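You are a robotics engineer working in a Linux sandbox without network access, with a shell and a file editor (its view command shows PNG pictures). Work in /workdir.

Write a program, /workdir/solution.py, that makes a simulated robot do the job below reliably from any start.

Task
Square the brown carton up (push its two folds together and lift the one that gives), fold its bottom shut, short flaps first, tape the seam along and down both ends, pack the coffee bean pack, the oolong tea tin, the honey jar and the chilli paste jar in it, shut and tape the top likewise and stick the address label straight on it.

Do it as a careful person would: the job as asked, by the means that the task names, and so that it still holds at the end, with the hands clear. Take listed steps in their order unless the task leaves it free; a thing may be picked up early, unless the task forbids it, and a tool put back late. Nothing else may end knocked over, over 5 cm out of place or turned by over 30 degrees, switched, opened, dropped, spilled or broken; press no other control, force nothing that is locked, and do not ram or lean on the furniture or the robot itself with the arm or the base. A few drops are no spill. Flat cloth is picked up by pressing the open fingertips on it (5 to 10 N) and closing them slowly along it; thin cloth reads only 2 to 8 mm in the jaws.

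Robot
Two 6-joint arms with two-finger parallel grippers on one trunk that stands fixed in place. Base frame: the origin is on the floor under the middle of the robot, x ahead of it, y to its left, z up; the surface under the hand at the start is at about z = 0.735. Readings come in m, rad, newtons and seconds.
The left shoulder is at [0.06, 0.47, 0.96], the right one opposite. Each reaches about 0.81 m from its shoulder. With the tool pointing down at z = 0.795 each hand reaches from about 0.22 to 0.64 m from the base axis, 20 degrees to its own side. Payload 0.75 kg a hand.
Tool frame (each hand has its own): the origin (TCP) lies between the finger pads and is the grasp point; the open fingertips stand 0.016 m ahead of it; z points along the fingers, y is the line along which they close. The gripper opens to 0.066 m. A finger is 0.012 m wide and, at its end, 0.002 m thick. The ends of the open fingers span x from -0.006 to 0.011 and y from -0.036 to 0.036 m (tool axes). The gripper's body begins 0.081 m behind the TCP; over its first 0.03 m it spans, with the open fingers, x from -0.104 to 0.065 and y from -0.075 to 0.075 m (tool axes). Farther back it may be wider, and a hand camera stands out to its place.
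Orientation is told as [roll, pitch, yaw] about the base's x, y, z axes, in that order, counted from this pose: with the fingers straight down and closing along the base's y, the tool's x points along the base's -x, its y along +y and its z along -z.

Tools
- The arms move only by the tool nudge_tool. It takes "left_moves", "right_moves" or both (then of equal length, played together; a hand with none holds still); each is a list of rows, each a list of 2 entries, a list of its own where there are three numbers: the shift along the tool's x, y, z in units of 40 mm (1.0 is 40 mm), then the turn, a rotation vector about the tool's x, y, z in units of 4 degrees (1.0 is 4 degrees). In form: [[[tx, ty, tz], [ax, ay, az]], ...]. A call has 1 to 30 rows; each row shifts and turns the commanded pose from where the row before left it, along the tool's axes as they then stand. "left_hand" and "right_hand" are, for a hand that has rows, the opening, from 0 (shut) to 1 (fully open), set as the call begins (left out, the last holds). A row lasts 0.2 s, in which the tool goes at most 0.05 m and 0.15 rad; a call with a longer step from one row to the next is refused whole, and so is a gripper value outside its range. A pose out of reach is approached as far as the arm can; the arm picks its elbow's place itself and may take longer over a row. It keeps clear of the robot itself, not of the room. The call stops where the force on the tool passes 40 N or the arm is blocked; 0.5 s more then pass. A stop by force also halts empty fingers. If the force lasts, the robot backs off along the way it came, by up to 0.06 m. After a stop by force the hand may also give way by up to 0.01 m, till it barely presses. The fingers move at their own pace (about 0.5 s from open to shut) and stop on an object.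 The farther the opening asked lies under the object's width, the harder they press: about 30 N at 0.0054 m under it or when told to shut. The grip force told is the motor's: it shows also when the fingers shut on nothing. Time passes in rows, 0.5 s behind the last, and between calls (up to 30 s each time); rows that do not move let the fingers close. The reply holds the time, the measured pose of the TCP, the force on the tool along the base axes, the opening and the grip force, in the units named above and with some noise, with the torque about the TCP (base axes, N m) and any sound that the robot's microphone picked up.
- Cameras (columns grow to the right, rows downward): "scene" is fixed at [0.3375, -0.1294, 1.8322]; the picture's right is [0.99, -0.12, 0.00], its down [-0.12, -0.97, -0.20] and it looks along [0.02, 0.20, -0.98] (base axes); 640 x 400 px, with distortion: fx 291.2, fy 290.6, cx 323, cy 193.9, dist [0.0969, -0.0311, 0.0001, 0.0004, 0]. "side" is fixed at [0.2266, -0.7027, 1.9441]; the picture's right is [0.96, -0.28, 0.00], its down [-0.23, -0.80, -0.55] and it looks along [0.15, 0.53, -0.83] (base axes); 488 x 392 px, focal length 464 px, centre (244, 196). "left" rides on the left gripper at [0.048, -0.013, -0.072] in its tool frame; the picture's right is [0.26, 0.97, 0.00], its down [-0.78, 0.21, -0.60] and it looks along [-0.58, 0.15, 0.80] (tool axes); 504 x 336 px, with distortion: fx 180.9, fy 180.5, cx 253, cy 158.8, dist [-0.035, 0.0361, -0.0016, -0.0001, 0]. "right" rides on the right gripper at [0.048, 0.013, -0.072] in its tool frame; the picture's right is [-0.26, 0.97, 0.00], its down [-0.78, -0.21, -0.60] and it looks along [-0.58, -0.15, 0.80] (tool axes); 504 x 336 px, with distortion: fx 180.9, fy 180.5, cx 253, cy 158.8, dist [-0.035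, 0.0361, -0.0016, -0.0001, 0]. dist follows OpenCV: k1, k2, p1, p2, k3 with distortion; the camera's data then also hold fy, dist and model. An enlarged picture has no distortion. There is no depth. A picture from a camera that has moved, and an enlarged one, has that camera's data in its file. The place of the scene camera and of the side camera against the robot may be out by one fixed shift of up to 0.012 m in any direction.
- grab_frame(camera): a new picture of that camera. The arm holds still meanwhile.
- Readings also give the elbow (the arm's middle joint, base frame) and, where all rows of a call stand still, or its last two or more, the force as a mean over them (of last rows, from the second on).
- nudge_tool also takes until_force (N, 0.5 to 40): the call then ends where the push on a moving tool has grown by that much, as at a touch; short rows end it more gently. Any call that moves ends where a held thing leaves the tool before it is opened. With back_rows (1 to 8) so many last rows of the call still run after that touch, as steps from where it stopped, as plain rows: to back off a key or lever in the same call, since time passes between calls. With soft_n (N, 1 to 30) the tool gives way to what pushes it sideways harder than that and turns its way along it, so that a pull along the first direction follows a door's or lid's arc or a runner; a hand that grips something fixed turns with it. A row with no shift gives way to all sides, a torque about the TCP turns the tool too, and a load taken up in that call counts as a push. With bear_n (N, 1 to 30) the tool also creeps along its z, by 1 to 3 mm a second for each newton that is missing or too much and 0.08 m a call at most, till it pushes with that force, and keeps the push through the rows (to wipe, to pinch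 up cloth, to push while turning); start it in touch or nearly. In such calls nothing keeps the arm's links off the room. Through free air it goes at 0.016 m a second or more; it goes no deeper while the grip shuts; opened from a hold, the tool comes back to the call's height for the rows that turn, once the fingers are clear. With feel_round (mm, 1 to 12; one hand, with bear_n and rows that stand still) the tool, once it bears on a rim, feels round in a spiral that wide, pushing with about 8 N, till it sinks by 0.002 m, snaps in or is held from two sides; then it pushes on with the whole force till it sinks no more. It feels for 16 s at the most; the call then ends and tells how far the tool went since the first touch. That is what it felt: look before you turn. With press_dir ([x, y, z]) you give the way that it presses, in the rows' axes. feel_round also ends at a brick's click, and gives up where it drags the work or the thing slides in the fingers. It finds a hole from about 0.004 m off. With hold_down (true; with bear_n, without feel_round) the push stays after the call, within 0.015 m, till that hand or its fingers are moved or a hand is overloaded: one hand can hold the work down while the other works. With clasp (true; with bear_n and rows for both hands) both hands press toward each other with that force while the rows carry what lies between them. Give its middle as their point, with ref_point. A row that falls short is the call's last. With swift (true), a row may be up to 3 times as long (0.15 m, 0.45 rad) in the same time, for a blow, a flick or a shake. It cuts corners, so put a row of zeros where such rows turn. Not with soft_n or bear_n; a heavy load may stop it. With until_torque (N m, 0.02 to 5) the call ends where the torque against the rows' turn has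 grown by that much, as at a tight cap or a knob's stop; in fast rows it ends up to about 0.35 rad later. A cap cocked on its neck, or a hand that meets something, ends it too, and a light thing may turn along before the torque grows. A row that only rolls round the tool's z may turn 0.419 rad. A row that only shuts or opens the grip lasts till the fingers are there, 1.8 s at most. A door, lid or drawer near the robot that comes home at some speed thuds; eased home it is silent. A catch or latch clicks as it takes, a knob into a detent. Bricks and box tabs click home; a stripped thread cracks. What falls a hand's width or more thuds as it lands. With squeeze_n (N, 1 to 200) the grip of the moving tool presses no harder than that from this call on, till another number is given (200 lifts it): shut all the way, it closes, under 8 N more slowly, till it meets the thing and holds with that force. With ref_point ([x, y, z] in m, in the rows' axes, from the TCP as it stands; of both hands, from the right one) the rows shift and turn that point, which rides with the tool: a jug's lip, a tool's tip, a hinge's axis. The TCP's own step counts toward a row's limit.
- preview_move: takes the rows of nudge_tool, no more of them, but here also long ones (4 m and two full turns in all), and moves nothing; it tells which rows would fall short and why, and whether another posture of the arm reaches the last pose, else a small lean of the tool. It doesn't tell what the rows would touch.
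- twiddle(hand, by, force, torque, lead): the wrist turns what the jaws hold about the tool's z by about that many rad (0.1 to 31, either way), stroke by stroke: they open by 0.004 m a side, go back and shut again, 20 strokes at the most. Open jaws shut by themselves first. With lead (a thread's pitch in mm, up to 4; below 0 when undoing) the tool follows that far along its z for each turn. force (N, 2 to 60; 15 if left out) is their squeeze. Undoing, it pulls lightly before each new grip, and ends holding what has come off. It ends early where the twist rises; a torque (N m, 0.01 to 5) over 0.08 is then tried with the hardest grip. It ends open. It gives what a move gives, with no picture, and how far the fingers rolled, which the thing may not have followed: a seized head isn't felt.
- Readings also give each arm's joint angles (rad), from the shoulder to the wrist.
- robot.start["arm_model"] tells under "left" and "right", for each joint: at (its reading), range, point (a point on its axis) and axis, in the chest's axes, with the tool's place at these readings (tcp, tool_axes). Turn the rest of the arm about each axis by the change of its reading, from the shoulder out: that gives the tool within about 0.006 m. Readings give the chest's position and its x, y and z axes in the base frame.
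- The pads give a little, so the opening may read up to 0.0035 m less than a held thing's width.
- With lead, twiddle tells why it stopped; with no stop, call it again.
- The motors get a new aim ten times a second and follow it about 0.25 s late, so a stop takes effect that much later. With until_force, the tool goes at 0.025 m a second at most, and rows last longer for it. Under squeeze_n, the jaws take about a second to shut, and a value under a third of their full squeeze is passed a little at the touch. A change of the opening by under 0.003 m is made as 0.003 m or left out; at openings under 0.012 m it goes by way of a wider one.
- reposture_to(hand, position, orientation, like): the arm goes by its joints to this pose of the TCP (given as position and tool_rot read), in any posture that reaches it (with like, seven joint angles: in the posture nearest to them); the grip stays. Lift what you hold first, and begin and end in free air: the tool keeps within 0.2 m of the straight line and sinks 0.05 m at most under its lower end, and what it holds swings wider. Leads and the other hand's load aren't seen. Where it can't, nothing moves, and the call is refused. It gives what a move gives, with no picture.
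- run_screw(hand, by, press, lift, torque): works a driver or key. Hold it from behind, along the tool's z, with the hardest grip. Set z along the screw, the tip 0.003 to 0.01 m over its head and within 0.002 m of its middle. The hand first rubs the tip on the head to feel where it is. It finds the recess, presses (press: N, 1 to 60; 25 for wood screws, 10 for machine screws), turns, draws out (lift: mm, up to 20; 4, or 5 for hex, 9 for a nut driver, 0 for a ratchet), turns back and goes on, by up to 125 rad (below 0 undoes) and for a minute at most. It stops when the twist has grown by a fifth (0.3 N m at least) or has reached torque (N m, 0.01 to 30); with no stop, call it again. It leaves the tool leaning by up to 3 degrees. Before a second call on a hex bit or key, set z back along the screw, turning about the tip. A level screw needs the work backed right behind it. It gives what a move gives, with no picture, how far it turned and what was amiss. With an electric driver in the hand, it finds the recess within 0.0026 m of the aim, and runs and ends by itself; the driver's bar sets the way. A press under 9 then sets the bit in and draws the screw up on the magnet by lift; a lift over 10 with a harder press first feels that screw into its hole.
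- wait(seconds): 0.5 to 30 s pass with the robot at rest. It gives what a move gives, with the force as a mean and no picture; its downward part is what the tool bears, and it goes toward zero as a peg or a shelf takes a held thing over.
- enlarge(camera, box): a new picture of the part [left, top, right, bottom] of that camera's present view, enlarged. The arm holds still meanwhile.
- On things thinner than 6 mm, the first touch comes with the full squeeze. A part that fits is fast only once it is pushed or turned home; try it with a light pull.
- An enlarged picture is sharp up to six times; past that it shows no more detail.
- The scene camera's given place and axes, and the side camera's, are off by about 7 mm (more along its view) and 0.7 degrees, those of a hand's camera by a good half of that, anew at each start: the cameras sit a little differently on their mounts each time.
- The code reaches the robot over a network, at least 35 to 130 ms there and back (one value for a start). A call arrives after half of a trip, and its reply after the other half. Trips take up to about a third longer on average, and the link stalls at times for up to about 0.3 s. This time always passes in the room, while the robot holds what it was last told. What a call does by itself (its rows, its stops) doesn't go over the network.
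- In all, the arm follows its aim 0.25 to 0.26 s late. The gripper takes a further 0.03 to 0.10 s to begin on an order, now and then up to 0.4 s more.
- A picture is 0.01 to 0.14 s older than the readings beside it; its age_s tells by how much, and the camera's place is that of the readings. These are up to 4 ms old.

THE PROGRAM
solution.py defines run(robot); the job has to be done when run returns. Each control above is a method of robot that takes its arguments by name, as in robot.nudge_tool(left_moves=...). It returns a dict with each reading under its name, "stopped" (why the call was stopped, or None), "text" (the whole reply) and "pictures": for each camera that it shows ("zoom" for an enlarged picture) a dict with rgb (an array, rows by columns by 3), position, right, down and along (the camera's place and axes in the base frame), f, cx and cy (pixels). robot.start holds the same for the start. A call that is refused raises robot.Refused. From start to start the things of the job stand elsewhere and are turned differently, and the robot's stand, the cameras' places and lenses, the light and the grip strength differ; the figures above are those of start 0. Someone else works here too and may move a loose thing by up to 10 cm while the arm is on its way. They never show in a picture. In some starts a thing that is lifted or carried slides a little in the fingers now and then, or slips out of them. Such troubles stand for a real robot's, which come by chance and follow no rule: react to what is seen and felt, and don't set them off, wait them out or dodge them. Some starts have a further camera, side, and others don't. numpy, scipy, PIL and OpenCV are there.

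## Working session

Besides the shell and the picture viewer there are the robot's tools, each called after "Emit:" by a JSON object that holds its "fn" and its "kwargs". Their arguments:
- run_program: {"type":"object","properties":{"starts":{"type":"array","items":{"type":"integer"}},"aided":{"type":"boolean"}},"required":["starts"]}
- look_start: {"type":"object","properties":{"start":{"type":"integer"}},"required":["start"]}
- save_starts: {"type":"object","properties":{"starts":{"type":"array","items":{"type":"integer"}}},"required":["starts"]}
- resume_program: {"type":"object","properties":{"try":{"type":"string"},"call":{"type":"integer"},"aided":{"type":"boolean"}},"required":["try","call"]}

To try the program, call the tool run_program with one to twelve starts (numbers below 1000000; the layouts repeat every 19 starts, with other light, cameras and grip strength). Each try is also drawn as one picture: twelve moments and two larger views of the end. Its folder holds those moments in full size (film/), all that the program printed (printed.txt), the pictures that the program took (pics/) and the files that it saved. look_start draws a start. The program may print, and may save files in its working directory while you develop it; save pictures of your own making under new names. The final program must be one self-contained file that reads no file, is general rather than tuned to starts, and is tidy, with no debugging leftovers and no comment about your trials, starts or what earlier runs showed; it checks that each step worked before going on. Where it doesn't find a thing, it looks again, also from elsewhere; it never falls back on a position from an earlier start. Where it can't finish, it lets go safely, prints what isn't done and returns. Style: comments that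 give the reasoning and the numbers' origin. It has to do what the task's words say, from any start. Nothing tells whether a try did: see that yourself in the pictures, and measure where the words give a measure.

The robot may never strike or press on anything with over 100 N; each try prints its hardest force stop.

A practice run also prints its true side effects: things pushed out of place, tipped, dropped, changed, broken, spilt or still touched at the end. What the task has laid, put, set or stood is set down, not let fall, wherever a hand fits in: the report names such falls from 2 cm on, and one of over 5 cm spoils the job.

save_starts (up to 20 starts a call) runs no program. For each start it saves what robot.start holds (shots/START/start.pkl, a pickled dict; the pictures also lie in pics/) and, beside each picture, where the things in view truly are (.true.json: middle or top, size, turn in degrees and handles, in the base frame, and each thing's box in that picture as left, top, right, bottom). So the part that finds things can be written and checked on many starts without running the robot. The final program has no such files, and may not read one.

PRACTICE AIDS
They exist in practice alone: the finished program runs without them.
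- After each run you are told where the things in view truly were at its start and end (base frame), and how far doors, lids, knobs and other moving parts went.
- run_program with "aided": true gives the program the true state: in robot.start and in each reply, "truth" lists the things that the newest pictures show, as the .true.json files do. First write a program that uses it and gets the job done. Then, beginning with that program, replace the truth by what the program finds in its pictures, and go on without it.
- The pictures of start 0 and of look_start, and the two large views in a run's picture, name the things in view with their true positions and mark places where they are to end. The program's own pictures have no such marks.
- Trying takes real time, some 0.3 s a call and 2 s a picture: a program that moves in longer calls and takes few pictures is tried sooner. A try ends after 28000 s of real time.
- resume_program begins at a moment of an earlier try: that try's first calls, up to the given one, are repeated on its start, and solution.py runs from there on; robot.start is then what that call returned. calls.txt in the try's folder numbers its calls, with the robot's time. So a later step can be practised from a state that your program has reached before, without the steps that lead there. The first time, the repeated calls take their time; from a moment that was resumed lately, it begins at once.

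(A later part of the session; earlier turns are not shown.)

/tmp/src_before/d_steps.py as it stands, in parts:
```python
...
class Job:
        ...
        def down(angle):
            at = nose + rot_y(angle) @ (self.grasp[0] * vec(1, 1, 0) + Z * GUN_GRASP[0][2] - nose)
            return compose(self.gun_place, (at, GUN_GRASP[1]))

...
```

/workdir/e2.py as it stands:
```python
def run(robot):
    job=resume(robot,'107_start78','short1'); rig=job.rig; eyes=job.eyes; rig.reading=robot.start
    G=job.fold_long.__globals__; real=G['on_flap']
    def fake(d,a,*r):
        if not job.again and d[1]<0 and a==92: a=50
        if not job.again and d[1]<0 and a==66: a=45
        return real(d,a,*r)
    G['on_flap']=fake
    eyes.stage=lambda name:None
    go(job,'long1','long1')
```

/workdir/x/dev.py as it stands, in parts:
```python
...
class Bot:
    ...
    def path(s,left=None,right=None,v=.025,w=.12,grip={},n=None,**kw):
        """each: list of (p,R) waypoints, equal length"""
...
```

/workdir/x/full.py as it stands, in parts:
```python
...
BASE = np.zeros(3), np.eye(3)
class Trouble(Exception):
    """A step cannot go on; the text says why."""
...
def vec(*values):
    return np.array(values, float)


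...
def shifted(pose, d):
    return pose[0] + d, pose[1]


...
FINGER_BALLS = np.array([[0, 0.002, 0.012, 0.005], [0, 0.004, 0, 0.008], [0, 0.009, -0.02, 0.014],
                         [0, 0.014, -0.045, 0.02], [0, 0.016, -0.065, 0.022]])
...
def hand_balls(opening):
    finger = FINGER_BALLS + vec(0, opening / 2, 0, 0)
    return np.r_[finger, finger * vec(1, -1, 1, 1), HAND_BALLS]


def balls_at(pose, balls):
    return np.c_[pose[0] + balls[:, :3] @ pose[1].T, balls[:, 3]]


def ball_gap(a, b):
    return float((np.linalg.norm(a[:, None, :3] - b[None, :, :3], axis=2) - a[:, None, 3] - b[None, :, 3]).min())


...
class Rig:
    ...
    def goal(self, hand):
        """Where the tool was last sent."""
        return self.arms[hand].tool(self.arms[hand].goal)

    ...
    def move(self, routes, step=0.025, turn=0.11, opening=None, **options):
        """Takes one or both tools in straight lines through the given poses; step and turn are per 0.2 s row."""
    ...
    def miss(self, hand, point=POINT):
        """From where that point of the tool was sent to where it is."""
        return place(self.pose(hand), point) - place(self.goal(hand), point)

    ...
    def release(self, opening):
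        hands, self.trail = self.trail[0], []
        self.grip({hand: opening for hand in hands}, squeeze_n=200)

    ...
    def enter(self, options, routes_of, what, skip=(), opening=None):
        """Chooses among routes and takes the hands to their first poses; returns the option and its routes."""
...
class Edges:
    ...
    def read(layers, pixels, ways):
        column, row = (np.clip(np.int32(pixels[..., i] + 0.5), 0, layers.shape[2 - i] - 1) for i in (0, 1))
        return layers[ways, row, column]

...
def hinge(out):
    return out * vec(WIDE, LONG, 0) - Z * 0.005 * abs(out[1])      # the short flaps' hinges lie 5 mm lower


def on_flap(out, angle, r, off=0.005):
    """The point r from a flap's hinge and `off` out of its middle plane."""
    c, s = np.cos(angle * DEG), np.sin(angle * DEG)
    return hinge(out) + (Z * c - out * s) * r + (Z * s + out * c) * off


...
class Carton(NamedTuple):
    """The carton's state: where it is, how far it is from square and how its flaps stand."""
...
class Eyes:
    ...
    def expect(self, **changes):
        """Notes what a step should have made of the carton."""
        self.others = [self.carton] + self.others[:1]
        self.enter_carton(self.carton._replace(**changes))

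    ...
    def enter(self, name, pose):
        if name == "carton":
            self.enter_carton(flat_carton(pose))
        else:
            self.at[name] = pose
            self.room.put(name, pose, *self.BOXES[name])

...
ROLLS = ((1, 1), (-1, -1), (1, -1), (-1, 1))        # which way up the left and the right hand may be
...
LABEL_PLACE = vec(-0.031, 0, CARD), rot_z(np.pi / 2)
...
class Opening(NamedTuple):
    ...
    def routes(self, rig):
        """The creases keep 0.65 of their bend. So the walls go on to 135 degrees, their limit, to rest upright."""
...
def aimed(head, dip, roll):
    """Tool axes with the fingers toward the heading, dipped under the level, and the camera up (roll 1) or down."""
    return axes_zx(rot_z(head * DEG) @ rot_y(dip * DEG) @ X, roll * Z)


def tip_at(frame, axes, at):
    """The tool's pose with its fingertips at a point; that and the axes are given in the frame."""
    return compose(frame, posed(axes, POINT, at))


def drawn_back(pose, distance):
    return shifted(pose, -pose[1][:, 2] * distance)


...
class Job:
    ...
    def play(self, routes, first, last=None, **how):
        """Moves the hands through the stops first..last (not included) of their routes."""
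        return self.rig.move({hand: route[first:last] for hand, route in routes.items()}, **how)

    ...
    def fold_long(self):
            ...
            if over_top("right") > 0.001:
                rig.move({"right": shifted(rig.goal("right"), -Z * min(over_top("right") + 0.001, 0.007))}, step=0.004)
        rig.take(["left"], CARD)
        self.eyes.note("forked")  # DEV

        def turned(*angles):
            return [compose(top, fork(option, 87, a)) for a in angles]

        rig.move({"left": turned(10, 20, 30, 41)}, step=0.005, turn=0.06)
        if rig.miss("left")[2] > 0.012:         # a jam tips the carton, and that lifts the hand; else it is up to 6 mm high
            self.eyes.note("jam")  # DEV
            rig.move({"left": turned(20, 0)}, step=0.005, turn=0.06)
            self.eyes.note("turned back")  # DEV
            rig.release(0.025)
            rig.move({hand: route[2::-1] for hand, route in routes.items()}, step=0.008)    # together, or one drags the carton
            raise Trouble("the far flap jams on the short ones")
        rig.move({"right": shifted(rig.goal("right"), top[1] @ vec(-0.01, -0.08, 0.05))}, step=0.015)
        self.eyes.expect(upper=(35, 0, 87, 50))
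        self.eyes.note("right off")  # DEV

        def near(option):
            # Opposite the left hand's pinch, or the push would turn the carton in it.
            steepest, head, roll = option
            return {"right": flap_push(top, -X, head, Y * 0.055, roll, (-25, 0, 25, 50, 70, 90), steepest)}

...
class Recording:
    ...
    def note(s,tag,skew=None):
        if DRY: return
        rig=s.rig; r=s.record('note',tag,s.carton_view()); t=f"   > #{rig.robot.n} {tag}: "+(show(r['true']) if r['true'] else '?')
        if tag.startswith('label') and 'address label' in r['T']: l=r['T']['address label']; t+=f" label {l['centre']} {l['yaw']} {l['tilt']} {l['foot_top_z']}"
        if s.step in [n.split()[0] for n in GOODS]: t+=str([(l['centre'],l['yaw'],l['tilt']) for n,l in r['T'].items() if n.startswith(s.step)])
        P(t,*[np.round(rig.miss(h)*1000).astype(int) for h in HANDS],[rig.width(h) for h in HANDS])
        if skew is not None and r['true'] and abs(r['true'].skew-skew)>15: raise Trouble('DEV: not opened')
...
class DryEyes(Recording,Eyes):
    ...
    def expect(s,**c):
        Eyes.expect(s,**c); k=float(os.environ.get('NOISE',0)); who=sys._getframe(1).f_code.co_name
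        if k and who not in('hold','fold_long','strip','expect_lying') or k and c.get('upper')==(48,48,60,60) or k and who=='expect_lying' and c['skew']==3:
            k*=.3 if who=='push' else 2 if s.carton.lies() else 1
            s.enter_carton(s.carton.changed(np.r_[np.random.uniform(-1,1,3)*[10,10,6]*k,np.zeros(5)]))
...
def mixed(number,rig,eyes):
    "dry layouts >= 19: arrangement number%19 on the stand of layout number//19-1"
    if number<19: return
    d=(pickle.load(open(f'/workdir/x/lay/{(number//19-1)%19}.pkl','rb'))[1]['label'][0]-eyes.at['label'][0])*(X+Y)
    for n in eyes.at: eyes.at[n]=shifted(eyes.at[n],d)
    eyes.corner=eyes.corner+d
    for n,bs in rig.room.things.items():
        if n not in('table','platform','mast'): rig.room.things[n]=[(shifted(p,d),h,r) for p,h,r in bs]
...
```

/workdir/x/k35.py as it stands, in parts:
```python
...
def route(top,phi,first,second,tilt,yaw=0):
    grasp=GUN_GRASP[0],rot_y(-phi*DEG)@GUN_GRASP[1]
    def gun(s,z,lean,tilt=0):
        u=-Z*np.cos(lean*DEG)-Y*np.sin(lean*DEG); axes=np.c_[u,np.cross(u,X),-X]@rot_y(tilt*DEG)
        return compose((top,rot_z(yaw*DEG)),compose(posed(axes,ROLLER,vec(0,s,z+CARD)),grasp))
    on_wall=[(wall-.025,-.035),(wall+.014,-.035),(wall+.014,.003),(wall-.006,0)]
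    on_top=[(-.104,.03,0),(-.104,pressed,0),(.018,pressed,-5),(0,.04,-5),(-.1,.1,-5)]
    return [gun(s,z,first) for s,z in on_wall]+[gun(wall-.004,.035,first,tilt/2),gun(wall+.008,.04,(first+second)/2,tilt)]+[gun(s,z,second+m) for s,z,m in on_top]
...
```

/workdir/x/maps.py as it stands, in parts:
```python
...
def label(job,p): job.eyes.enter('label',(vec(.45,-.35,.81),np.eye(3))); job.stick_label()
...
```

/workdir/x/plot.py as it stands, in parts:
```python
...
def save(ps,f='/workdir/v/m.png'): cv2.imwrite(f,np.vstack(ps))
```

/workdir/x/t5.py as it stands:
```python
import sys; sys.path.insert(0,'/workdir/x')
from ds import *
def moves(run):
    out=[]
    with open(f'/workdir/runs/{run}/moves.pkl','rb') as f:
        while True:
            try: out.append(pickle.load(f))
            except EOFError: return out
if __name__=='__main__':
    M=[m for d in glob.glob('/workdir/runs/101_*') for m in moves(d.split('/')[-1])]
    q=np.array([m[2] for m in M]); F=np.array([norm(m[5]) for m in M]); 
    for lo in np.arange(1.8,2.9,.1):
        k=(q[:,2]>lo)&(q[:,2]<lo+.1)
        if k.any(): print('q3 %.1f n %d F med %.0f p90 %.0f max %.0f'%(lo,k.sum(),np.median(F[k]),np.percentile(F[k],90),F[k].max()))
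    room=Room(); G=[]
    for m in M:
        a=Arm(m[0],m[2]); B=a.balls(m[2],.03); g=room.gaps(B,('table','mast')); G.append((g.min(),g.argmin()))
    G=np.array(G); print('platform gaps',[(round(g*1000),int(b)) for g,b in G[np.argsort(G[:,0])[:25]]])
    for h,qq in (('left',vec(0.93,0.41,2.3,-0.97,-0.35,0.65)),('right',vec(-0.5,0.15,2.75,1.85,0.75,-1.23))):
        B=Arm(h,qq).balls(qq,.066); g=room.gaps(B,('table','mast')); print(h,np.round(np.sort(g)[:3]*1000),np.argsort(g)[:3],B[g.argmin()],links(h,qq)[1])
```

View /workdir/v/m.png

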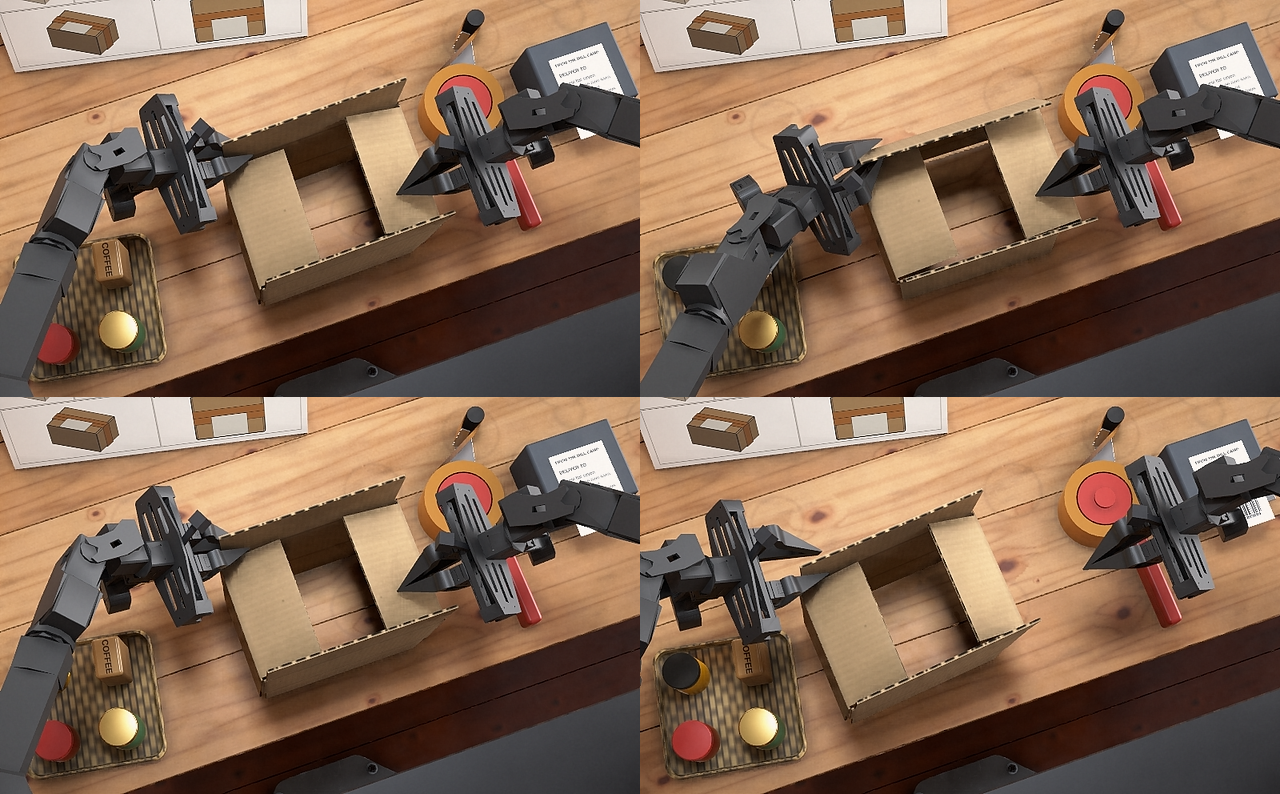

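```bash
cd /workdir; grep -n -A7 "^def on_flap\|^def tip_at\|^def aimed" src/*.py | cut -c1-190 | head -40; awk '/def hold\(/,/def gun_on_its_nose/' src/d_steps.py; awk '/def on_label/,/def label_turn/' src/d_steps.py; grep -n "^ROLLS" src/*.py; awk '/def gaps/,/def withdraw/' src/b_rig.py | head -40; grep -n -A22 "^def hand_balls" src/*.py | cut -c1-200
```

```text
src/c4_carton.py:14:def on_flap(out, angle, r, off=0.005):
src/c4_carton.py-15-    """The point r from a flap's hinge and `off` out of its middle plane."""
src/c4_carton.py-16-    c, s = np.cos(angle * DEG), np.sin(angle * DEG)
src/c4_carton.py-17-    return hinge(out) + (Z * c - out * s) * r + (Z * s + out * c) * off
src/c4_carton.py-18-
src/c4_carton.py-19-
src/c4_carton.py-20-def with_flap(out, angle, pose):
src/c4_carton.py-21-    """A pose that has turned with a flap by the angle."""
--
src/d_steps.py:134:def aimed(head, dip, roll):
src/d_steps.py-135-    """Tool axes with the fingers toward the heading, dipped under the level, and the camera up (roll 1) or down."""
src/d_steps.py-136-    return axes_zx(rot_z(head * DEG) @ rot_y(dip * DEG) @ X, roll * Z)
src/d_steps.py-137-
src/d_steps.py-138-
src/d_steps.py:139:def tip_at(frame, axes, at):
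src/d_steps.py-140-    """The tool's pose with its fingertips at a point; that and the axes are given in the frame."""
src/d_steps.py-141-    return compose(frame, posed(axes, POINT, at))
src/d_steps.py-142-
src/d_steps.py-143-
src/d_steps.py-144-def drawn_back(pose, distance):
src/d_steps.py-145-    return shifted(pose, -pose[1][:, 2] * distance)
src/d_steps.py-146-
    def hold(self):
        """The open left hand holds both long flaps shut, near the left end; 18 mm too deep makes the 12 N that they take."""
        def routes_of(top, option):
            on = tip_at(top, aimed(-90, *option), vec(0, 0.072, CARD))
            return {"left": [shifted(on, Z * 0.075), shifted(on, -Z * 0.018)]}

        _, _, routes = self.begin("carton", [(dip, roll) for dip in (55, 48) for roll in (1, -1)], routes_of, "hold the flaps", MAX_OPENING)
        self.play(routes, 1, step=0.008)
        self.eyes.expect(upper=(90,) * 4)
        self.busy = ("left",)

    @staticmethod
    def gun_on_its_nose(gun, at, angle, tilt=0.0):
    def on_label(top, side, roll, x, y, z):
        """A shut hand with its fingertips at a point that counts from the label's middle, y toward its own side."""
        return tip_at(top, aimed(-90 * side, 60, roll), LABEL_PLACE[0] + vec(x, y * side, z))

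    def label_turn(self):
src/d_steps.py:8:ROLLS = ((1, 1), (-1, -1), (1, -1), (-1, 1))        # which way up the left and the right hand may be
    def gaps(self, balls, skip=()):
        """For balls of any array shape: the distance of each from the nearest thing."""
        out = np.inf
        for name, boxes in self.things.items():
            for (centre, axes), half, radius in boxes if name not in skip else ():
                d = np.abs((balls[..., :3] - centre) @ axes) - half + vec(radius, radius, 0)
                beside = np.linalg.norm(np.maximum(d[..., :2], 0), axis=-1) + np.minimum(d[..., :2].max(-1), 0) - radius
                inside = np.minimum(np.maximum(beside, d[..., 2]), 0)
                out = np.minimum(out, np.hypot(np.maximum(beside, 0), np.maximum(d[..., 2], 0)) + inside)
        return out - balls[..., 3]

    def corners(self, *names):
        return [placed(pose, block(0, half)) for name in names for pose, half, _ in self.things.get(name, ())]


class Arm:
    """What is known of one arm. True joint angles are the readings plus `offset`."""

    def __init__(self, hand, reading):
        self.hand = hand
        self.offset = np.zeros(6)
        self.base = np.zeros(3)         # by how much the shoulder stands off its given place
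        self.trim = np.zeros((6, 2))    # for each joint: the bias and the friction that it shows beyond the figures
        self.doubt = np.tile(np.diag([0.4 * DEG, 0.15 * DEG]) ** 2, (6, 1, 1))     # and their covariance
        self.load = NO_BALLS            # what the hand carries
        self.way_in = [reading]         # its goals since it last went through free air
        self.restart(reading)

    def restart(self, reading):
        """At the start and after a stop the robot's commanded pose is the measured one."""
        self.goal = reading             # the joint readings that are aimed at
        self.command = forward(self.hand, reading)      # copy of the robot's commanded pose, from which its rows count
        self.way = np.zeros(6)          # -1..1 for each joint: the side of its friction that it leans on
        self.doubt[:, 0, 0] += (0.3 * DEG) ** 2

    def aim(self, q):
        """Makes q the goal and returns the pose to command for it."""
        self.way = np.clip(self.way + np.clip((q - self.goal) / (0.06 * DEG), -1, 1), -1, 1)
        self.doubt[:, 0, 0] += (0.07 * DEG) ** 2 * np.abs(q - self.goal).max() / DEG / 3
        self.goal = q
src/b_rig.py:26:def hand_balls(opening):
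src/b_rig.py-27-    finger = FINGER_BALLS + vec(0, opening / 2, 0, 0)
src/b_rig.py-28-    return np.r_[finger, finger * vec(1, -1, 1, 1), HAND_BALLS]
src/b_rig.py-29-
src/b_rig.py-30-
src/b_rig.py-31-def balls_at(pose, balls):
src/b_rig.py-32-    return np.c_[pose[0] + balls[:, :3] @ pose[1].T, balls[:, 3]]
src/b_rig.py-33-
src/b_rig.py-34-
src/b_rig.py-35-def ball_gap(a, b):
src/b_rig.py-36-    return float((np.linalg.norm(a[:, None, :3] - b[None, :, :3], axis=2) - a[:, None, 3] - b[None, :, 3]).min())
src/b_rig.py-37-
src/b_rig.py-38-
src/b_rig.py-39-class Room:
src/b_rig.py-40-    """The things to keep clear of, by name. Each is a list of boxes: (pose, half sizes, radius of the upright edges)."""
src/b_rig.py-41-
src/b_rig.py-42-    def __init__(self):
src/b_rig.py-43-        self.things = {}
src/b_rig.py-44-        self.put("table", BASE, (vec(0.6, 0, TABLE - 0.2), vec(0.8, 1.5, 0.2)))
src/b_rig.py-45-        self.put("platform", BASE, (vec(-0.08, 0, 0.8), vec(0.258, 0.7, 0.088)))      # the plate that bears the arms
src/b_rig.py-46-        self.put("mast", BASE, (vec(-0.2, 0, 1.2), vec(0.1, 0.2, 0.5)))
src/b_rig.py-47-
src/b_rig.py-48-    def put(self, name, pose, *boxes):
```

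```bash
cd /workdir; python3 - <<'E'
import sys; sys.path.insert(0,'/workdir/x'); from sub import sub
sub('src/d_steps.py','''            rig.release(0.025)
            rig.move({hand: route[2::-1] for hand, route in routes.items()}, step=0.008)    # together, or one drags the carton
''','''            # The inner fingertip sticks between the two flaps; to free it the right hand pins the carton on its end wall.
            rig.move({"right": tip_at(top, aimed(90, 45, option[1]), hinge(-Y) + vec(0, 0.012, -0.014))}, step=0.008)
            self.eyes.note("pinned")  # DEV
            rig.release(0.022)
            rig.move({"left": drawn_back(rig.goal("left"), 0.09)}, step=0.012)
            rig.move({"right": shifted(rig.goal("right"), top[1] @ vec(0, -0.03, 0.06))}, step=0.012)
''')
E
./build.py e2.py; python3 -m py_compile x/full.py solution.py && echo ok; cd x; python3 - <<'E'
from full import *
for dip in (60,55,50,45,40):
    out=[]
    for rolls in ROLLS:
        b=[balls_at(tip_at(BASE,aimed(-90*s,dip,r),vec(0,0.007*s,0)),hand_balls(0)[len(FINGER_BALLS)*2:]) for s,r in zip((1,-1),rolls)]
        out.append(round(ball_gap(*b)*1000))
    print(dip,out)
E
cd ..; grep -h "smooth the label" runs/10[47]_*/log.txt | sort | uniq -c; grep -h "hold the flaps" runs/10[47]_*/log.txt | awk '{print $(NF-1),$NF}' | sort | uniq -c
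```

```text
ok
60 [-21, -51, 4, 4]
55 [-2, -23, 15, 15]
50 [17, 6, 31, 31]
45 [35, 33, 50, 50]
40 [53, 61, 69, 69]
      1    CHOICE smooth the label 1.0 (-1, -1)
     10    CHOICE smooth the label 1.0 (1, 1)
     41 (55, 1)
```

Emit:
{"fn": "resume_program", "kwargs": {"try": "107_start78", "call": 260, "aided": true}}

```text
start 78: the program ran to its end; ended at 543 s after 43 calls; force stops 0; side effects: none; picture: runs/118_start78/film.png
truly, at the start (base frame, m): brown carton middle [0.421, 0.072, 0.737], turned -95.0 degrees; coffee bean pack middle [0.436, 0.263, 0.779], turned 171.0 degrees; brown carton inside top [0.377, 0.076, 0.813], turned -95.0 degrees; oolong tea tin middle [0.347, 0.278, 0.776], turned 171.0 degrees; honey jar middle [0.451, 0.352, 0.771], turned 171.0 degrees; chilli paste jar middle [0.362, 0.367, 0.765], turned 171.0 degrees; address label middle [0.444, -0.406, 0.81], turned -90.0 degrees; brown carton back bottom flap middle [0.319, -0.069, 0.746], turned to 0.0 degrees (shut 90.0, open 0.0); brown carton back wall middle [0.408, -0.077, 0.746], turned to 178.0 degrees (shut 90.0, open 0.0); brown carton front bottom flap middle [0.333, 0.08, 0.737], turned to 0.0 degrees (shut 90.0, open 0.0); brown carton left bottom flap middle [0.34, 0.115, 0.743], turned to 0.0 degrees (shut 90.0, open 0.0); brown carton left wall middle [0.425, 0.107, 0.743], turned to 2.0 degrees (shut 90.0, open 0.0); brown carton back top flap middle [0.496, -0.086, 0.746], turned to 0.0 degrees (shut 90.0, open 0.0); brown carton front top flap middle [0.51, 0.064, 0.737], turned to 0.0 degrees (shut 90.0, open 0.0); brown carton left top flap middle [0.509, 0.099, 0.743], turned to 0.0 degrees (shut 90.0, open 0.0); red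 tape gun middle [0.455, -0.261, 0.764], turned 1.0 degrees
truly, at the end (base frame, m): brown carton middle [-0.212, 1.19, 0.108], turned -167.0 degrees; coffee bean pack middle [0.44, 0.294, 0.782], turned 170.0 degrees; oolong tea tin middle [0.338, 0.382, 0.769], turned 178.0 degrees; honey jar middle [0.451, 0.355, 0.771], turned 170.0 degrees; chilli paste jar middle [0.388, 0.385, 0.765], turned -165.0 degrees; address label middle [0.444, -0.406, 0.81], turned -90.0 degrees; red tape gun middle [0.455, -0.261, 0.764], turned 1.0 degrees
truly, parts that move: brown carton back bottom flap turns from 90 (shut) to 0 (open) degrees: 0 at the start, -27.8 to 18.2 on the way, -20.6 at the end; brown carton back wall turns from 90 (shut) to 0 (open) degrees: 178 at the start, 87.4 to 178 on the way, 95.4 at the end; brown carton front bottom flap turns from 90 (shut) to 0 (open) degrees: 0 at the start, -6.2 to 2.1 on the way, -6.2 at the end; brown carton left bottom flap turns from 90 (shut) to 0 (open) degrees: 0 at the start, 0 to 92.5 on the way, 64.5 at the end; brown carton left wall turns from 90 (shut) to 0 (open) degrees: 2 at the start, 2 to 92.5 on the way, 84.6 at the end; brown carton back top flap turns from 90 (shut) to 0 (open) degrees: 0 at the start, -0.2 to 1.4 on the way, -0.2 at the end; brown carton front top flap turns from 90 (shut) to 0 (open) degrees: 0 at the start, 0 to 0 on the way, 0 at the end; brown carton left top flap turns from 90 (shut) to 0 (open) degrees: 0 at the start, -0.4 to 0.3 on the way, 0.3 at the end
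While trying to long1: the far flap jams on the short ones
While trying to long1: the left arm has met something
While trying to long1: the left arm has met something
While trying to long1: the left arm has met something
While trying to long1: the carton is not to be found
```

```bash
cd /workdir; cut -c1-200 runs/118_start78/log.txt | head -20; python3 x/mv.py 118_start78 274 286 | cut -c1-200; cat > x/z4.py <<'E'
import sys,glob
from PIL import Image
fs=sorted(glob.glob(f'runs/{sys.argv[1]}/pics/*_zoom.png'))[int(sys.argv[2]):int(sys.argv[3])]
W=640
ims=[Image.open(f).convert('RGB') for f in fs]
ims=[i.resize((W,int(i.height*W/i.width))) for i in ims]
H=ims[0].height
m=Image.new('RGB',(2*W,(len(ims)+1)//2*H))
for k,i in enumerate(ims): m.paste(i,(k%2*W,k//2*H))
m.save('v/m.png')
E
python3 x/z4.py 118_start78 5 9
```

```text
STEP long1
   CARTON #261  [0.33] [ 0.399 -0.013  0.912] yaw 0.4 tilt 0 skew -1 up [ 0 -1 47 44] low [0 0 0 0] err [-1  0  0  0  0 -1  2 -1]
   CHOICE take the far flap 1.0 (39, 1)
   LOOK still carton 0.33 0.33 0 0.0
   > #272 forked: [ 0.398 -0.015  0.912] yaw 1.4 tilt 0 skew 3 up [ 0 -1 85 71] low [0 0 0 0] [ 1 -3  4] [-2  3  1] [0.0025, 0.0]
   > #274 jam: [ 0.404 -0.013  0.923] yaw -0.4 tilt 11 skew -2 up [18 -1 92 73] low [0 0 0 0] [ 9  4 25] [-2  4  3] [0.0095, 0.0]
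   > #276 turned back: [ 0.4   -0.015  0.913] yaw 0.7 tilt 0 skew -0 up [ 2 -1 83 73] low [0 0 0 0] [ 0  1 -1] [-2  2 -1] [0.0029, 0.0]
   > #278 pinned: [ 0.403 -0.016  0.912] yaw 2.8 tilt 0 skew 1 up [  1  -1  82 114] low [0 0 0 0] [ 1  1 -1] [-1  7  9] [0.0029, 0.0]
   !! MISHAP long1 the far flap jams on the short ones
   > #282 mishap: [0.412 0.045 0.942] yaw 16.0 tilt 17 skew 3 up [-7 -1 62 64] low [1 0 0 0] [-1  0 -2] [-2  3 -2] [0.0219, 0.0]
   CHOICE park 1.0 0.8
#284 t=514.4 l [0.14 0.7  1.12] e[ 102 -150  -25] r[-15.1   1.3  20.8] F[3.4 1.7 1.1] w0.0215 0.0 q[-0.64 -0.46  1.93  0.24  1.75  0.57]
   !! ['let_go', 'park', 'travel'] ['the left upper arm leant on something, up to 19 N', 'stopped in row 16 (left hand): the arm was blocked (upper arm on something outside); the commanded pose is now
   !! MISHAP long1 the left arm has met something
   > #285 mishap: [0.186 0.491 1.   ] yaw 15.3 tilt 42 skew 2 up [-28   2  67  64] low [0 0 0 0] [0 0 0] [-1  2  1] [0.0215, 0.0]
   CHOICE park 1.0 0.8
#287 t=517.3 l [0.14 0.7  1.12] e[  89 -111  -12] r[-13.3  -1.9  24.4] F[7.1 7.  2.9] w0.0213 0.0 q[-0.82 -0.45  1.87  0.22  1.77  0.46]
   !! ['let_go', 'park', 'travel'] ['the left upper arm leant on something, up to 19 N', 'stopped in row 4 (left hand): the arm was blocked; the commanded pose is now the measured one']
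   !! MISHAP long1 the left arm has met something
   > #288 mishap: [0.181 0.531 1.007] yaw 21.7 tilt 45 skew 2 up [-25   1  66  64] low [0 0 0 0] [0 0 0] [-1  2  1] [0.0213, 0.0]
275 l [0.481 0.076 0.926] z [ 0.06 -0.78 -0.63] e [ 1  1 -1] F [-3  2 -1] w 0.0029
277 r [ 0.407 -0.128  0.907] z [ 0.02  0.71 -0.7 ] e [-1  7  8] F [-3  2  9] w 0.0
279 l [0.481 0.076 0.926] z [ 0.06 -0.78 -0.63] e [ 2  1 -1] F [-2  2  2] w 0.0217
280 l [0.481 0.146 0.982] z [ 0.06 -0.78 -0.63] e [ 0  0 -3] F [ 4 -2 -2] w 0.0219
281 r [ 0.406 -0.157  0.967] z [ 0.02  0.72 -0.7 ] e [-2  3 -2] F [ 0  0 -3] w 0.0
```

View /workdir/v/m.png

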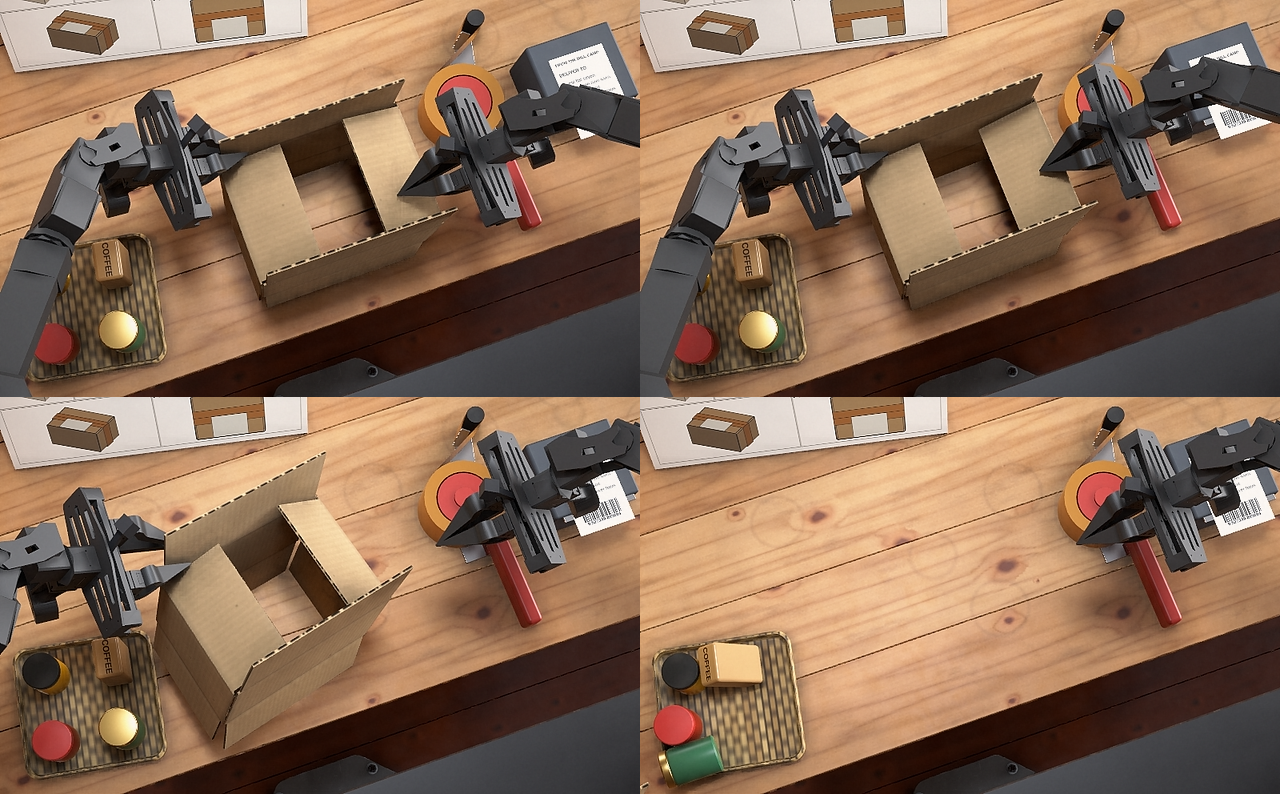

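```bash
cd /workdir; python3 - <<'E'
import sys; sys.path.insert(0,'/workdir/x'); from sub import sub
s=open('src/d_steps.py').read()
a=s.index('''        rig.move({"left": turned(10, 20, 30, 41)}, step=0.005, turn=0.06)''')
b=s.index('''        def near(option):''')
s=s[:a]+'''        def free_left():
            # The inner fingertip sticks in the slot beside the short flap, and comes out only while that is held down.
            rig.release(0.022)
            rig.move({"left": drawn_back(rig.goal("left"), 0.09)}, step=0.012)

        def on_left_flap(option):
            on = tip_at(top, aimed(*option), on_flap(Y, 105, 0.04, 0.006))
            return {"right": [shifted(on, Z * 0.11), on]}

        rig.move({"left": turned(10, 20, 30, 41)}, step=0.005, turn=0.06)
        jams = rig.miss("left")[2] > 0.012      # a jam tips the carton, and that lifts the hand; else it is up to 6 mm high
        if jams:
            self.eyes.note("jam")  # DEV
            rig.move({"left": turned(20, 0)}, step=0.005, turn=0.06)
        rig.move({"right": shifted(rig.goal("right"), top[1] @ vec(-0.01, -0.08, 0.05))}, step=0.015)
        if jams:
            self.eyes.expect(upper=(0, 0, 130, 50))
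            _, routes = rig.enter(list(product((70, 50, 90), (75, 65, 55), (1, -1))), on_left_flap, "hold the short flap", ("left",), 0)
            self.play(routes, 1, step=0.008)
            self.eyes.note("pinned")  # DEV
            free_left()
            self.eyes.note("freed")  # DEV
            rig.move({"right": routes["right"][0]}, step=0.012)
            self.eyes.expect(upper=(0, 0, 48, 48))
            raise Trouble("the far flap jams on the short ones")
        self.eyes.expect(upper=(35, 0, 87, 50))
        self.eyes.note("right off")  # DEV

'''+s[b:]
old='''        rig.release(0.022)
        rig.move({"left": drawn_back(rig.goal("left"), 0.09)}, step=0.012)
        if jams:
            self.eyes.expect(upper=(15, 18, 60, 60))'''
assert old in s
s=s.replace(old,'''        free_left()
        if jams:
            self.eyes.expect(upper=(15, 18, 60, 60))''')
open('src/d_steps.py','w').write(s)
sub('src/d_steps.py','''        return tip_at(top, aimed(-90 * side, 60, roll), LABEL_PLACE[0] + vec(x, y * side, z))''','''        return tip_at(top, aimed(-90 * side, 50, roll), LABEL_PLACE[0] + vec(x, y * side, z))''')
E
grep -n "on_label" src/d_steps.py; awk '/def stick_label/,/def on_label/' src/d_steps.py | tail -22; ./build.py e2.py; python3 -m py_compile x/full.py solution.py && echo ok
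```

```text
1090:            return {"left": [self.on_label(top, 1, roll, 0, *stop) for stop in stops]}
1102:    def on_label(top, side, roll, x, y, z):
1113:            return {hand: [self.on_label(top, side, roll, *stop) for stop in [(0, 0.012, 0.03), *stops, (0.027, 0.06, 0.06)]]
            rig.release(0.032)
            raise Slip("the label has stayed on its backing")
        self.play(routes, 1, step=0.006)
        arm.load, rig.trail = NO_BALLS, rig.trail[-1:]      # from here on it sticks, and cannot be taken back
        rig.settle("right", rounds=2)
        self.eyes.note("label laid")  # DEV

        def dabs(roll):
            stops = [(0.045, 0.03)] + [(y, z) for y in (0.045, 0.022, 0) for z in (0.008, -0.008, 0.008)]
            return {"left": [self.on_label(top, 1, roll, 0, *stop) for stop in stops]}

        _, routes = rig.enter((1, -1), dabs, "press the label", ("carton", "right", *GOODS), 0)
        rig.settle("left", rounds=2)
        self.play(routes, 1, -1, step=0.006)
        rig.release(0.012)
        rig.move({"right": drawn_back(rig.goal("right"), 0.02)}, step=0.004)
        rig.move({"right": drawn_back(rig.goal("right"), 0.05)}, step=0.01)
        rig.move({"left": shifted(rig.goal("left"), Z * 0.04)}, step=0.01)
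        self.eyes.note("label free")  # DEV

    @staticmethod
    def on_label(top, side, roll, x, y, z):
ok
```

Emit:
{"fn": "resume_program", "kwargs": {"try": "107_start78", "call": 260, "aided": true}}

```text
start 78: the program ran to its end; ended at 612 s after 66 calls; force stops 0; side effects: none; picture: runs/119_start78/film.png
truly, at the start (base frame, m): brown carton middle [0.421, 0.072, 0.737], turned -95.0 degrees; coffee bean pack middle [0.436, 0.263, 0.779], turned 171.0 degrees; brown carton inside top [0.377, 0.076, 0.813], turned -95.0 degrees; oolong tea tin middle [0.347, 0.278, 0.776], turned 171.0 degrees; honey jar middle [0.451, 0.352, 0.771], turned 171.0 degrees; chilli paste jar middle [0.362, 0.367, 0.765], turned 171.0 degrees; address label middle [0.444, -0.406, 0.81], turned -90.0 degrees; brown carton back bottom flap middle [0.319, -0.069, 0.746], turned to 0.0 degrees (shut 90.0, open 0.0); brown carton back wall middle [0.408, -0.077, 0.746], turned to 178.0 degrees (shut 90.0, open 0.0); brown carton front bottom flap middle [0.333, 0.08, 0.737], turned to 0.0 degrees (shut 90.0, open 0.0); brown carton left bottom flap middle [0.34, 0.115, 0.743], turned to 0.0 degrees (shut 90.0, open 0.0); brown carton left wall middle [0.425, 0.107, 0.743], turned to 2.0 degrees (shut 90.0, open 0.0); brown carton back top flap middle [0.496, -0.086, 0.746], turned to 0.0 degrees (shut 90.0, open 0.0); brown carton front top flap middle [0.51, 0.064, 0.737], turned to 0.0 degrees (shut 90.0, open 0.0); brown carton left top flap middle [0.509, 0.099, 0.743], turned to 0.0 degrees (shut 90.0, open 0.0); red tape gun middle [0.455, -0.261, 0.764], turned 1.0 degrees
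truly, at the end (base frame, m): brown carton middle [0.337, -0.028, 0.861], turned -82.0 degrees; coffee bean pack middle [0.436, 0.265, 0.779], turned 171.0 degrees; brown carton inside top [0.413, -0.017, 0.906], turned -82.0 degrees; oolong tea tin middle [0.347, 0.28, 0.776], turned 171.0 degrees; honey jar middle [0.451, 0.354, 0.771], turned 171.0 degrees; chilli paste jar middle [0.362, 0.369, 0.765], turned 171.0 degrees; address label middle [0.444, -0.406, 0.81], turned -90.0 degrees
truly, parts that move: brown carton back bottom flap turns from 90 (shut) to 0 (open) degrees: 0 at the start, 0 to 90.3 on the way, 45.3 at the end; brown carton back wall turns from 90 (shut) to 0 (open) degrees: 178 at the start, 87.4 to 178 on the way, 91.9 at the end; brown carton front bottom flap turns from 90 (shut) to 0 (open) degrees: 0 at the start, -0.2 to 90.3 on the way, 52.4 at the end; brown carton left bottom flap turns from 90 (shut) to 0 (open) degrees: 0 at the start, 0 to 91.8 on the way, 88.5 at the end; brown carton left wall turns from 90 (shut) to 0 (open) degrees: 2 at the start, 2 to 92.5 on the way, 88.1 at the end; brown carton back top flap turns from 90 (shut) to 0 (open) degrees: 0 at the start, -1.2 to 1.2 on the way, 0.9 at the end; brown carton front top flap turns from 90 (shut) to 0 (open) degrees: 0 at the start, -11.8 to 0 on the way, -5.6 at the end; brown carton left top flap turns from 90 (shut) to 0 (open) degrees: 0 at the start, -0.4 to 0 on the way, -0.4 at the end
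While trying to long1: there is no room or reach to hold the short flap
```

```bash
cd /workdir; cut -c1-200 runs/119_start78/log.txt | head -32; grep -n -A26 "def expect" src/c5_eyes.py | head -60; grep -n -A22 "def boxes\|def solids" src/c4_carton.py | head -40
```

```text
STEP long1
   CARTON #261  [0.33] [ 0.399 -0.013  0.912] yaw 0.4 tilt 0 skew -1 up [ 0 -1 47 44] low [0 0 0 0] err [-1  0  0  0  0 -1  2 -1]
   CHOICE take the far flap 1.0 (39, 1)
   LOOK still carton 0.33 0.33 0 0.0
   > #272 forked: [ 0.397 -0.014  0.912] yaw 1.2 tilt 0 skew 3 up [ 0  0 85 71] low [0 0 0 0] [ 1 -3  5] [-1  3  0] [0.0025, 0.0]
   > #274 jam: [ 0.403 -0.012  0.923] yaw -0.6 tilt 11 skew -2 up [18  0 91 73] low [0 0 0 0] [ 9  3 26] [-2  4  2] [0.01, 0.0]
   CHOICE hold the short flap -0.4 None
WHY hold the short flap -0.42 (90, 55, -1) | right slack 0.47 @0/5 carton -5@4 b10
   !! MISHAP long1 there is no room or reach to hold the short flap
   > #277 mishap: [ 0.4   -0.013  0.913] yaw 0.5 tilt 0 skew 0 up [ 1  0 82 45] low [1 0 0 0] [ 1  0 -1] [-1  1 -3] [0.0027, 0.0]
   CHOICE park 1.0 0.8
   CHOICE park 1.0 0.8
   CARTON #284 WIDE [0.22, 0.25] [ 0.403 -0.019  0.912] yaw 5.8 tilt 0 skew -1 up [ 3 -2 54 43] low [0 0 0 0] no truth
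   CHOICE take the far flap 0.85 (39, 1)
   LOOK still carton 0.26 0.25 1 0.5
   > #294 forked: [ 0.402 -0.017  0.912] yaw 6.4 tilt 0 skew 3 up [ 2  0 78 94] low [0 0 0 0] [1 0 8] [1 3 3] [0.0025, 0.0]
   > #297 right off: [ 0.403 -0.017  0.914] yaw 6.6 tilt 2 skew 3 up [34  0 87 88] low [1 0 0 0] [1 0 5] [1 2 0] [0.0029, 0.0]
   CHOICE fold the near flap 1.0 (50, 40, -1)
   > #306 near shut: [ 0.407 -0.014  0.915] yaw 7.2 tilt 2 skew 2 up [36 90 90 90] low [  1 -10   0   0] [4 5 7] [ 0  7 23] [0.0025, 0.0]
   CHOICE fold the far flap 1.0 (-110, -1)
   > #316 far shut: [ 0.409 -0.015  0.912] yaw 7.4 tilt 0 skew 2 up [90 90 90 90] low [ 0 -5  0  0] [ 2  0 12] [ 1  7 22] [0.0, 0.0]
   CARTON #320  [0.25, 0.25] [ 0.407 -0.017  0.912] yaw 8.1 tilt 0 skew 0 up [44 52 78 82] low [0 0 0 0] err [  0   1   0  -1  -1  -1 -11  -6]
   CHOICE park 1.0 0.8
   CHOICE park 1.0 0.8
   > #326 end: ? [-2  3  2] [-2  0  1] [0.0, 0.0]
DONE
24:    def expect(self, **changes):
25-        """Notes what a step should have made of the carton."""
26-        self.others = [self.carton] + self.others[:1]
27-        self.enter_carton(self.carton._replace(**changes))
28-
29:    def expect_lying(self, fold, skew):
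30-        """The same for a carton that has been opened, which may have sprung back by any angle."""
31-        self.expect(**lying_at(fold, skew))
32-        self.others = [self.carton._replace(**lying_at(fold, other)) for other in (0, 20, 40, 58, 72, 86) if abs(other - skew) > 8]
33-
34-    def enter_carton(self, carton):
35-        self.carton, self.room.things["carton"] = carton, carton.boxes()
36-
37-    def enter(self, name, pose):
38-        if name == "carton":
39-            self.enter_carton(flat_carton(pose))
40-        else:
41-            self.at[name] = pose
42-            self.room.put(name, pose, *self.BOXES[name])
43-
44-    def take_stock(self):
45-        """Finds all things. Returns the plan of the table and, for its pixels, the heights of the level faces."""
46-        views = self.cameras.survey()
47-        table = Plan(views, vec(0.52, 0.12, TABLE), (0.36, 0.8))
48-        self.wood = wood_tints(Plan(views, vec(0.48, 0.1, TABLE), (0.17, 0.5)))
49-        self.corner = find_corner(table, self.wood)
50-        # The end of a wooden wall abuts on the table's left side, from 0.29 m behind that corner.
51-        self.room.put("wall", (self.corner, np.eye(3)), (vec(0.48, 0.25, 0.5), vec(0.2, 0.255, 1)))
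52-        self.unsure = []
53-        for name, finder in self.FINDERS.items():
54-            # Gun and label are sought where the right hand reaches, the goods where the left does; all before the leaflet.
55-            y = {"carton": 0.1, "gun": -0.25, "label": -0.25}.get(name, min(0.45, self.corner[1] - 0.2))
65:    def boxes(self):
66-        return [(compose(self.top, pose), half, 0) for pose, half in self.panels()]
67-
68-    def lies(self):
69-        return self.top[1][2, 2] < 0.5
70-
71-    def lid(self):
72-        """The level frame in the middle of its upper side, and that side's half sizes."""
73-        if self.lies():
74-            return compose(self.left_fold(), (vec(0, -0.111 - 0.15 * np.sin(self.skew * DEG), 2 * WIDE), np.eye(3))), vec(HALF_HIGH + FLAP, LONG, 0)
75-        return self.top, vec(WIDE + CARD / 2, LONG + CARD / 2, 0)
76-
77-    def flat(self):
78-        """Of a flat carton: the frame in its middle."""
79-        return compose(self.left_fold(), (Z * FLAT[2] - Y * FLAT[1], np.eye(3)))
80-
81-    def left_fold(self):
82-        """Of a lying carton: the frame on the table in the middle of its lower left edge."""
83-        at = place(self.top, vec(0, 0.111 + 0.075 * np.sin(self.skew * DEG), -HALF_HIGH))
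84-        return vec(*at[:2], TABLE), rot_z(heading(self.top[1][:, 1]) - np.pi / 2)
85-
86-
87-def lying_at(fold, skew):
```

```bash
cd /workdir/x; sed -n 8,25p ../src/b_rig.py | cut -c1-220; sed -n 45,64p ../src/c4_carton.py | cut -c1-200; python3 - <<'E'
from full import *
import full
c=Carton((vec(0.4,-0.013,0.912),np.eye(3)),0,(0,0,130,50),(0,0,0,0)) if False else None
print(Carton._fields)
E
```

```text
FRICTION = vec(0.15, 0.5, 0.4, 0.1, 0.2, 0.1) * DEG
SAG = vec(0, 0, 0.2, 0, 0, 0) * DEG
FRICTION_PER_LEVER = vec(0, 1.4, 0, 0, 0, 0) * DEG
SAG_PER_LEVER = vec(0, 2.2, 0, 0, 0, 0) * DEG
STIFFNESS = vec(170, 140, 240, 52, 140, 13)     # N m/rad: the motors' torque over command minus reading
MAX_OPENING = 0.066
POINT = vec(0, 0, TIP)

# For planning, a hand is a set of balls [x, y, z, radius] in tool axes, after the task's figures and the hand cameras'
# pictures: one finger (counted from its pad), then the rail, the two camera housings, the motor and the wrist.
FINGER_BALLS = np.array([[0, 0.002, 0.012, 0.005], [0, 0.004, 0, 0.008], [0, 0.009, -0.02, 0.014],
                         [0, 0.014, -0.045, 0.02], [0, 0.016, -0.065, 0.022]])
HAND_BALLS = np.array([[0, y, -0.088, 0.026] for y in (-0.054, -0.018, 0.018, 0.054)] + [
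    [0.05, 0, -0.08, 0.022], [-0.045, 0, -0.115, 0.025], [-0.082, 0, -0.125, 0.032],
    [0, 0, -0.125, 0.04], [0, 0, -0.165, 0.036], [0, 0, -0.2, 0.04]])
NO_BALLS = np.zeros((0, 4))


        lean = rot_z(-self.skew * DEG)
        for out, up, low in zip(OUTS, self.upper, self.lower):
            axes = (np.eye(3) if out[0] else lean) @ rot_z(heading(out))
            middle = (lean @ out * 0.075 if out[0] else out * 0.11) + axes[:, 0] * CARD / 2 - Z * HALF_HIGH
            length, high = (LONG if out[0] else WIDE) - CARD / 4, HALF_HIGH + hinge(out)[2]
            walls.append(((middle, axes), vec(CARD / 2, length, high)))
            for flaps, angle, sense in ((upper, up, 1), (lower, low, -1)):
                turned = axes * vec(1, sense, sense) @ rot_y(-angle * DEG)
                half = (FLAP - TAPE_HALF * (self.taped and flaps is upper and out[0] != 0)) / 2
                flaps.append(((middle + Z * sense * high + turned[:, 2] * half, turned), vec(CARD / 2, length - 0.002, half)))
        return walls + upper + lower

    def changed(self, change):
        """The carton shifted by change[:2] (mm), and with change[2:] (degrees) added to heading, skew and upper flaps."""
        skew = self.skew + change[3]
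        at, axes = nudged(compose(self.top, (-Z * HALF_HIGH, np.eye(3))), (change[0] / 1000, change[1] / 1000, change[2] * DEG))
        if self.lies():
            at[2] = TABLE + CARD + 0.075 * np.cos(skew * DEG)
        return self._replace(top=posed(axes, -Z * HALF_HIGH, at), skew=skew, upper=tuple(self.upper + np.asarray(change[4:])))

('top', 'skew', 'upper', 'lower', 'taped')
```

```bash
cd /workdir; python3 - <<'E'
import sys; sys.path.insert(0,'/workdir/x'); from sub import sub
sub('src/d_steps.py','on_flap(Y, 105, 0.04, 0.006)','on_flap(Y, 98, 0.05, 0.006)','product((70, 50, 90), (75, 65, 55), (1, -1))','product((90, 70), (70, 62, 55), (1, -1))',
'''        return tip_at(top, aimed(-90 * side, 50, roll), LABEL_PLACE[0] + vec(x, y * side, z))''','''        return tip_at(top, aimed(-90 * side, dip, roll), LABEL_PLACE[0] + vec(x, y * side, z))''',
'def on_label(top, side, roll, x, y, z):','def on_label(top, side, dip, roll, x, y, z):',
'self.on_label(top, 1, roll, 0, *stop)','self.on_label(top, 1, 60, roll, 0, *stop)',
'''            return {hand: [self.on_label(top, side, roll, *stop) for stop in''','''            # Steeper than 50 degrees, the two wrists would meet over the label.
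            return {hand: [self.on_label(top, side, 48, roll, *stop) for stop in''')
E
./build.py e2.py; python3 -m py_compile x/full.py solution.py && echo ok
```

```text
ok
```

Emit:
{"fn": "resume_program", "kwargs": {"try": "107_start78", "call": 260, "aided": true}}

```text
start 78: the program ran to its end; ended at 608 s after 63 calls; force stops 0; side effects: none; picture: runs/120_start78/film.png
truly, at the start (base frame, m): brown carton middle [0.421, 0.072, 0.737], turned -95.0 degrees; coffee bean pack middle [0.436, 0.263, 0.779], turned 171.0 degrees; brown carton inside top [0.377, 0.076, 0.813], turned -95.0 degrees; oolong tea tin middle [0.347, 0.278, 0.776], turned 171.0 degrees; honey jar middle [0.451, 0.352, 0.771], turned 171.0 degrees; chilli paste jar middle [0.362, 0.367, 0.765], turned 171.0 degrees; address label middle [0.444, -0.406, 0.81], turned -90.0 degrees; brown carton back bottom flap middle [0.319, -0.069, 0.746], turned to 0.0 degrees (shut 90.0, open 0.0); brown carton back wall middle [0.408, -0.077, 0.746], turned to 178.0 degrees (shut 90.0, open 0.0); brown carton front bottom flap middle [0.333, 0.08, 0.737], turned to 0.0 degrees (shut 90.0, open 0.0); brown carton left bottom flap middle [0.34, 0.115, 0.743], turned to 0.0 degrees (shut 90.0, open 0.0); brown carton left wall middle [0.425, 0.107, 0.743], turned to 2.0 degrees (shut 90.0, open 0.0); brown carton back top flap middle [0.496, -0.086, 0.746], turned to 0.0 degrees (shut 90.0, open 0.0); brown carton front top flap middle [0.51, 0.064, 0.737], turned to 0.0 degrees (shut 90.0, open 0.0); brown carton left top flap middle [0.509, 0.099, 0.743], turned to 0.0 degrees (shut 90.0, open 0.0); red tape gun middle [0.455, -0.261, 0.764], turned 1.0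 degrees
truly, at the end (base frame, m): brown carton middle [0.332, -0.018, 0.861], turned -87.0 degrees; coffee bean pack middle [0.436, 0.265, 0.779], turned 171.0 degrees; brown carton inside top [0.409, -0.014, 0.906], turned -87.0 degrees; oolong tea tin middle [0.347, 0.28, 0.776], turned 171.0 degrees; honey jar middle [0.451, 0.354, 0.771], turned 171.0 degrees; chilli paste jar middle [0.362, 0.369, 0.765], turned 171.0 degrees; address label middle [0.444, -0.406, 0.81], turned -90.0 degrees
truly, parts that move: brown carton back bottom flap turns from 90 (shut) to 0 (open) degrees: 0 at the start, 0 to 90.3 on the way, 45.6 at the end; brown carton back wall turns from 90 (shut) to 0 (open) degrees: 178 at the start, 87.4 to 178 on the way, 92.2 at the end; brown carton front bottom flap turns from 90 (shut) to 0 (open) degrees: 0 at the start, -0.9 to 90.3 on the way, 52.5 at the end; brown carton left bottom flap turns from 90 (shut) to 0 (open) degrees: 0 at the start, 0 to 90.5 on the way, 88.6 at the end; brown carton left wall turns from 90 (shut) to 0 (open) degrees: 2 at the start, 2 to 92.5 on the way, 87.8 at the end; brown carton back top flap turns from 90 (shut) to 0 (open) degrees: 0 at the start, 0 to 0.9 on the way, 0.1 at the end; brown carton front top flap turns from 90 (shut) to 0 (open) degrees: 0 at the start, -5.8 to 0.8 on the way, -0.4 at the end; brown carton left top flap turns from 90 (shut) to 0 (open) degrees: 0 at the start, -0.4 to 0 on the way, -0.4 at the end
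While trying to long1: the far flap jams on the short ones
```

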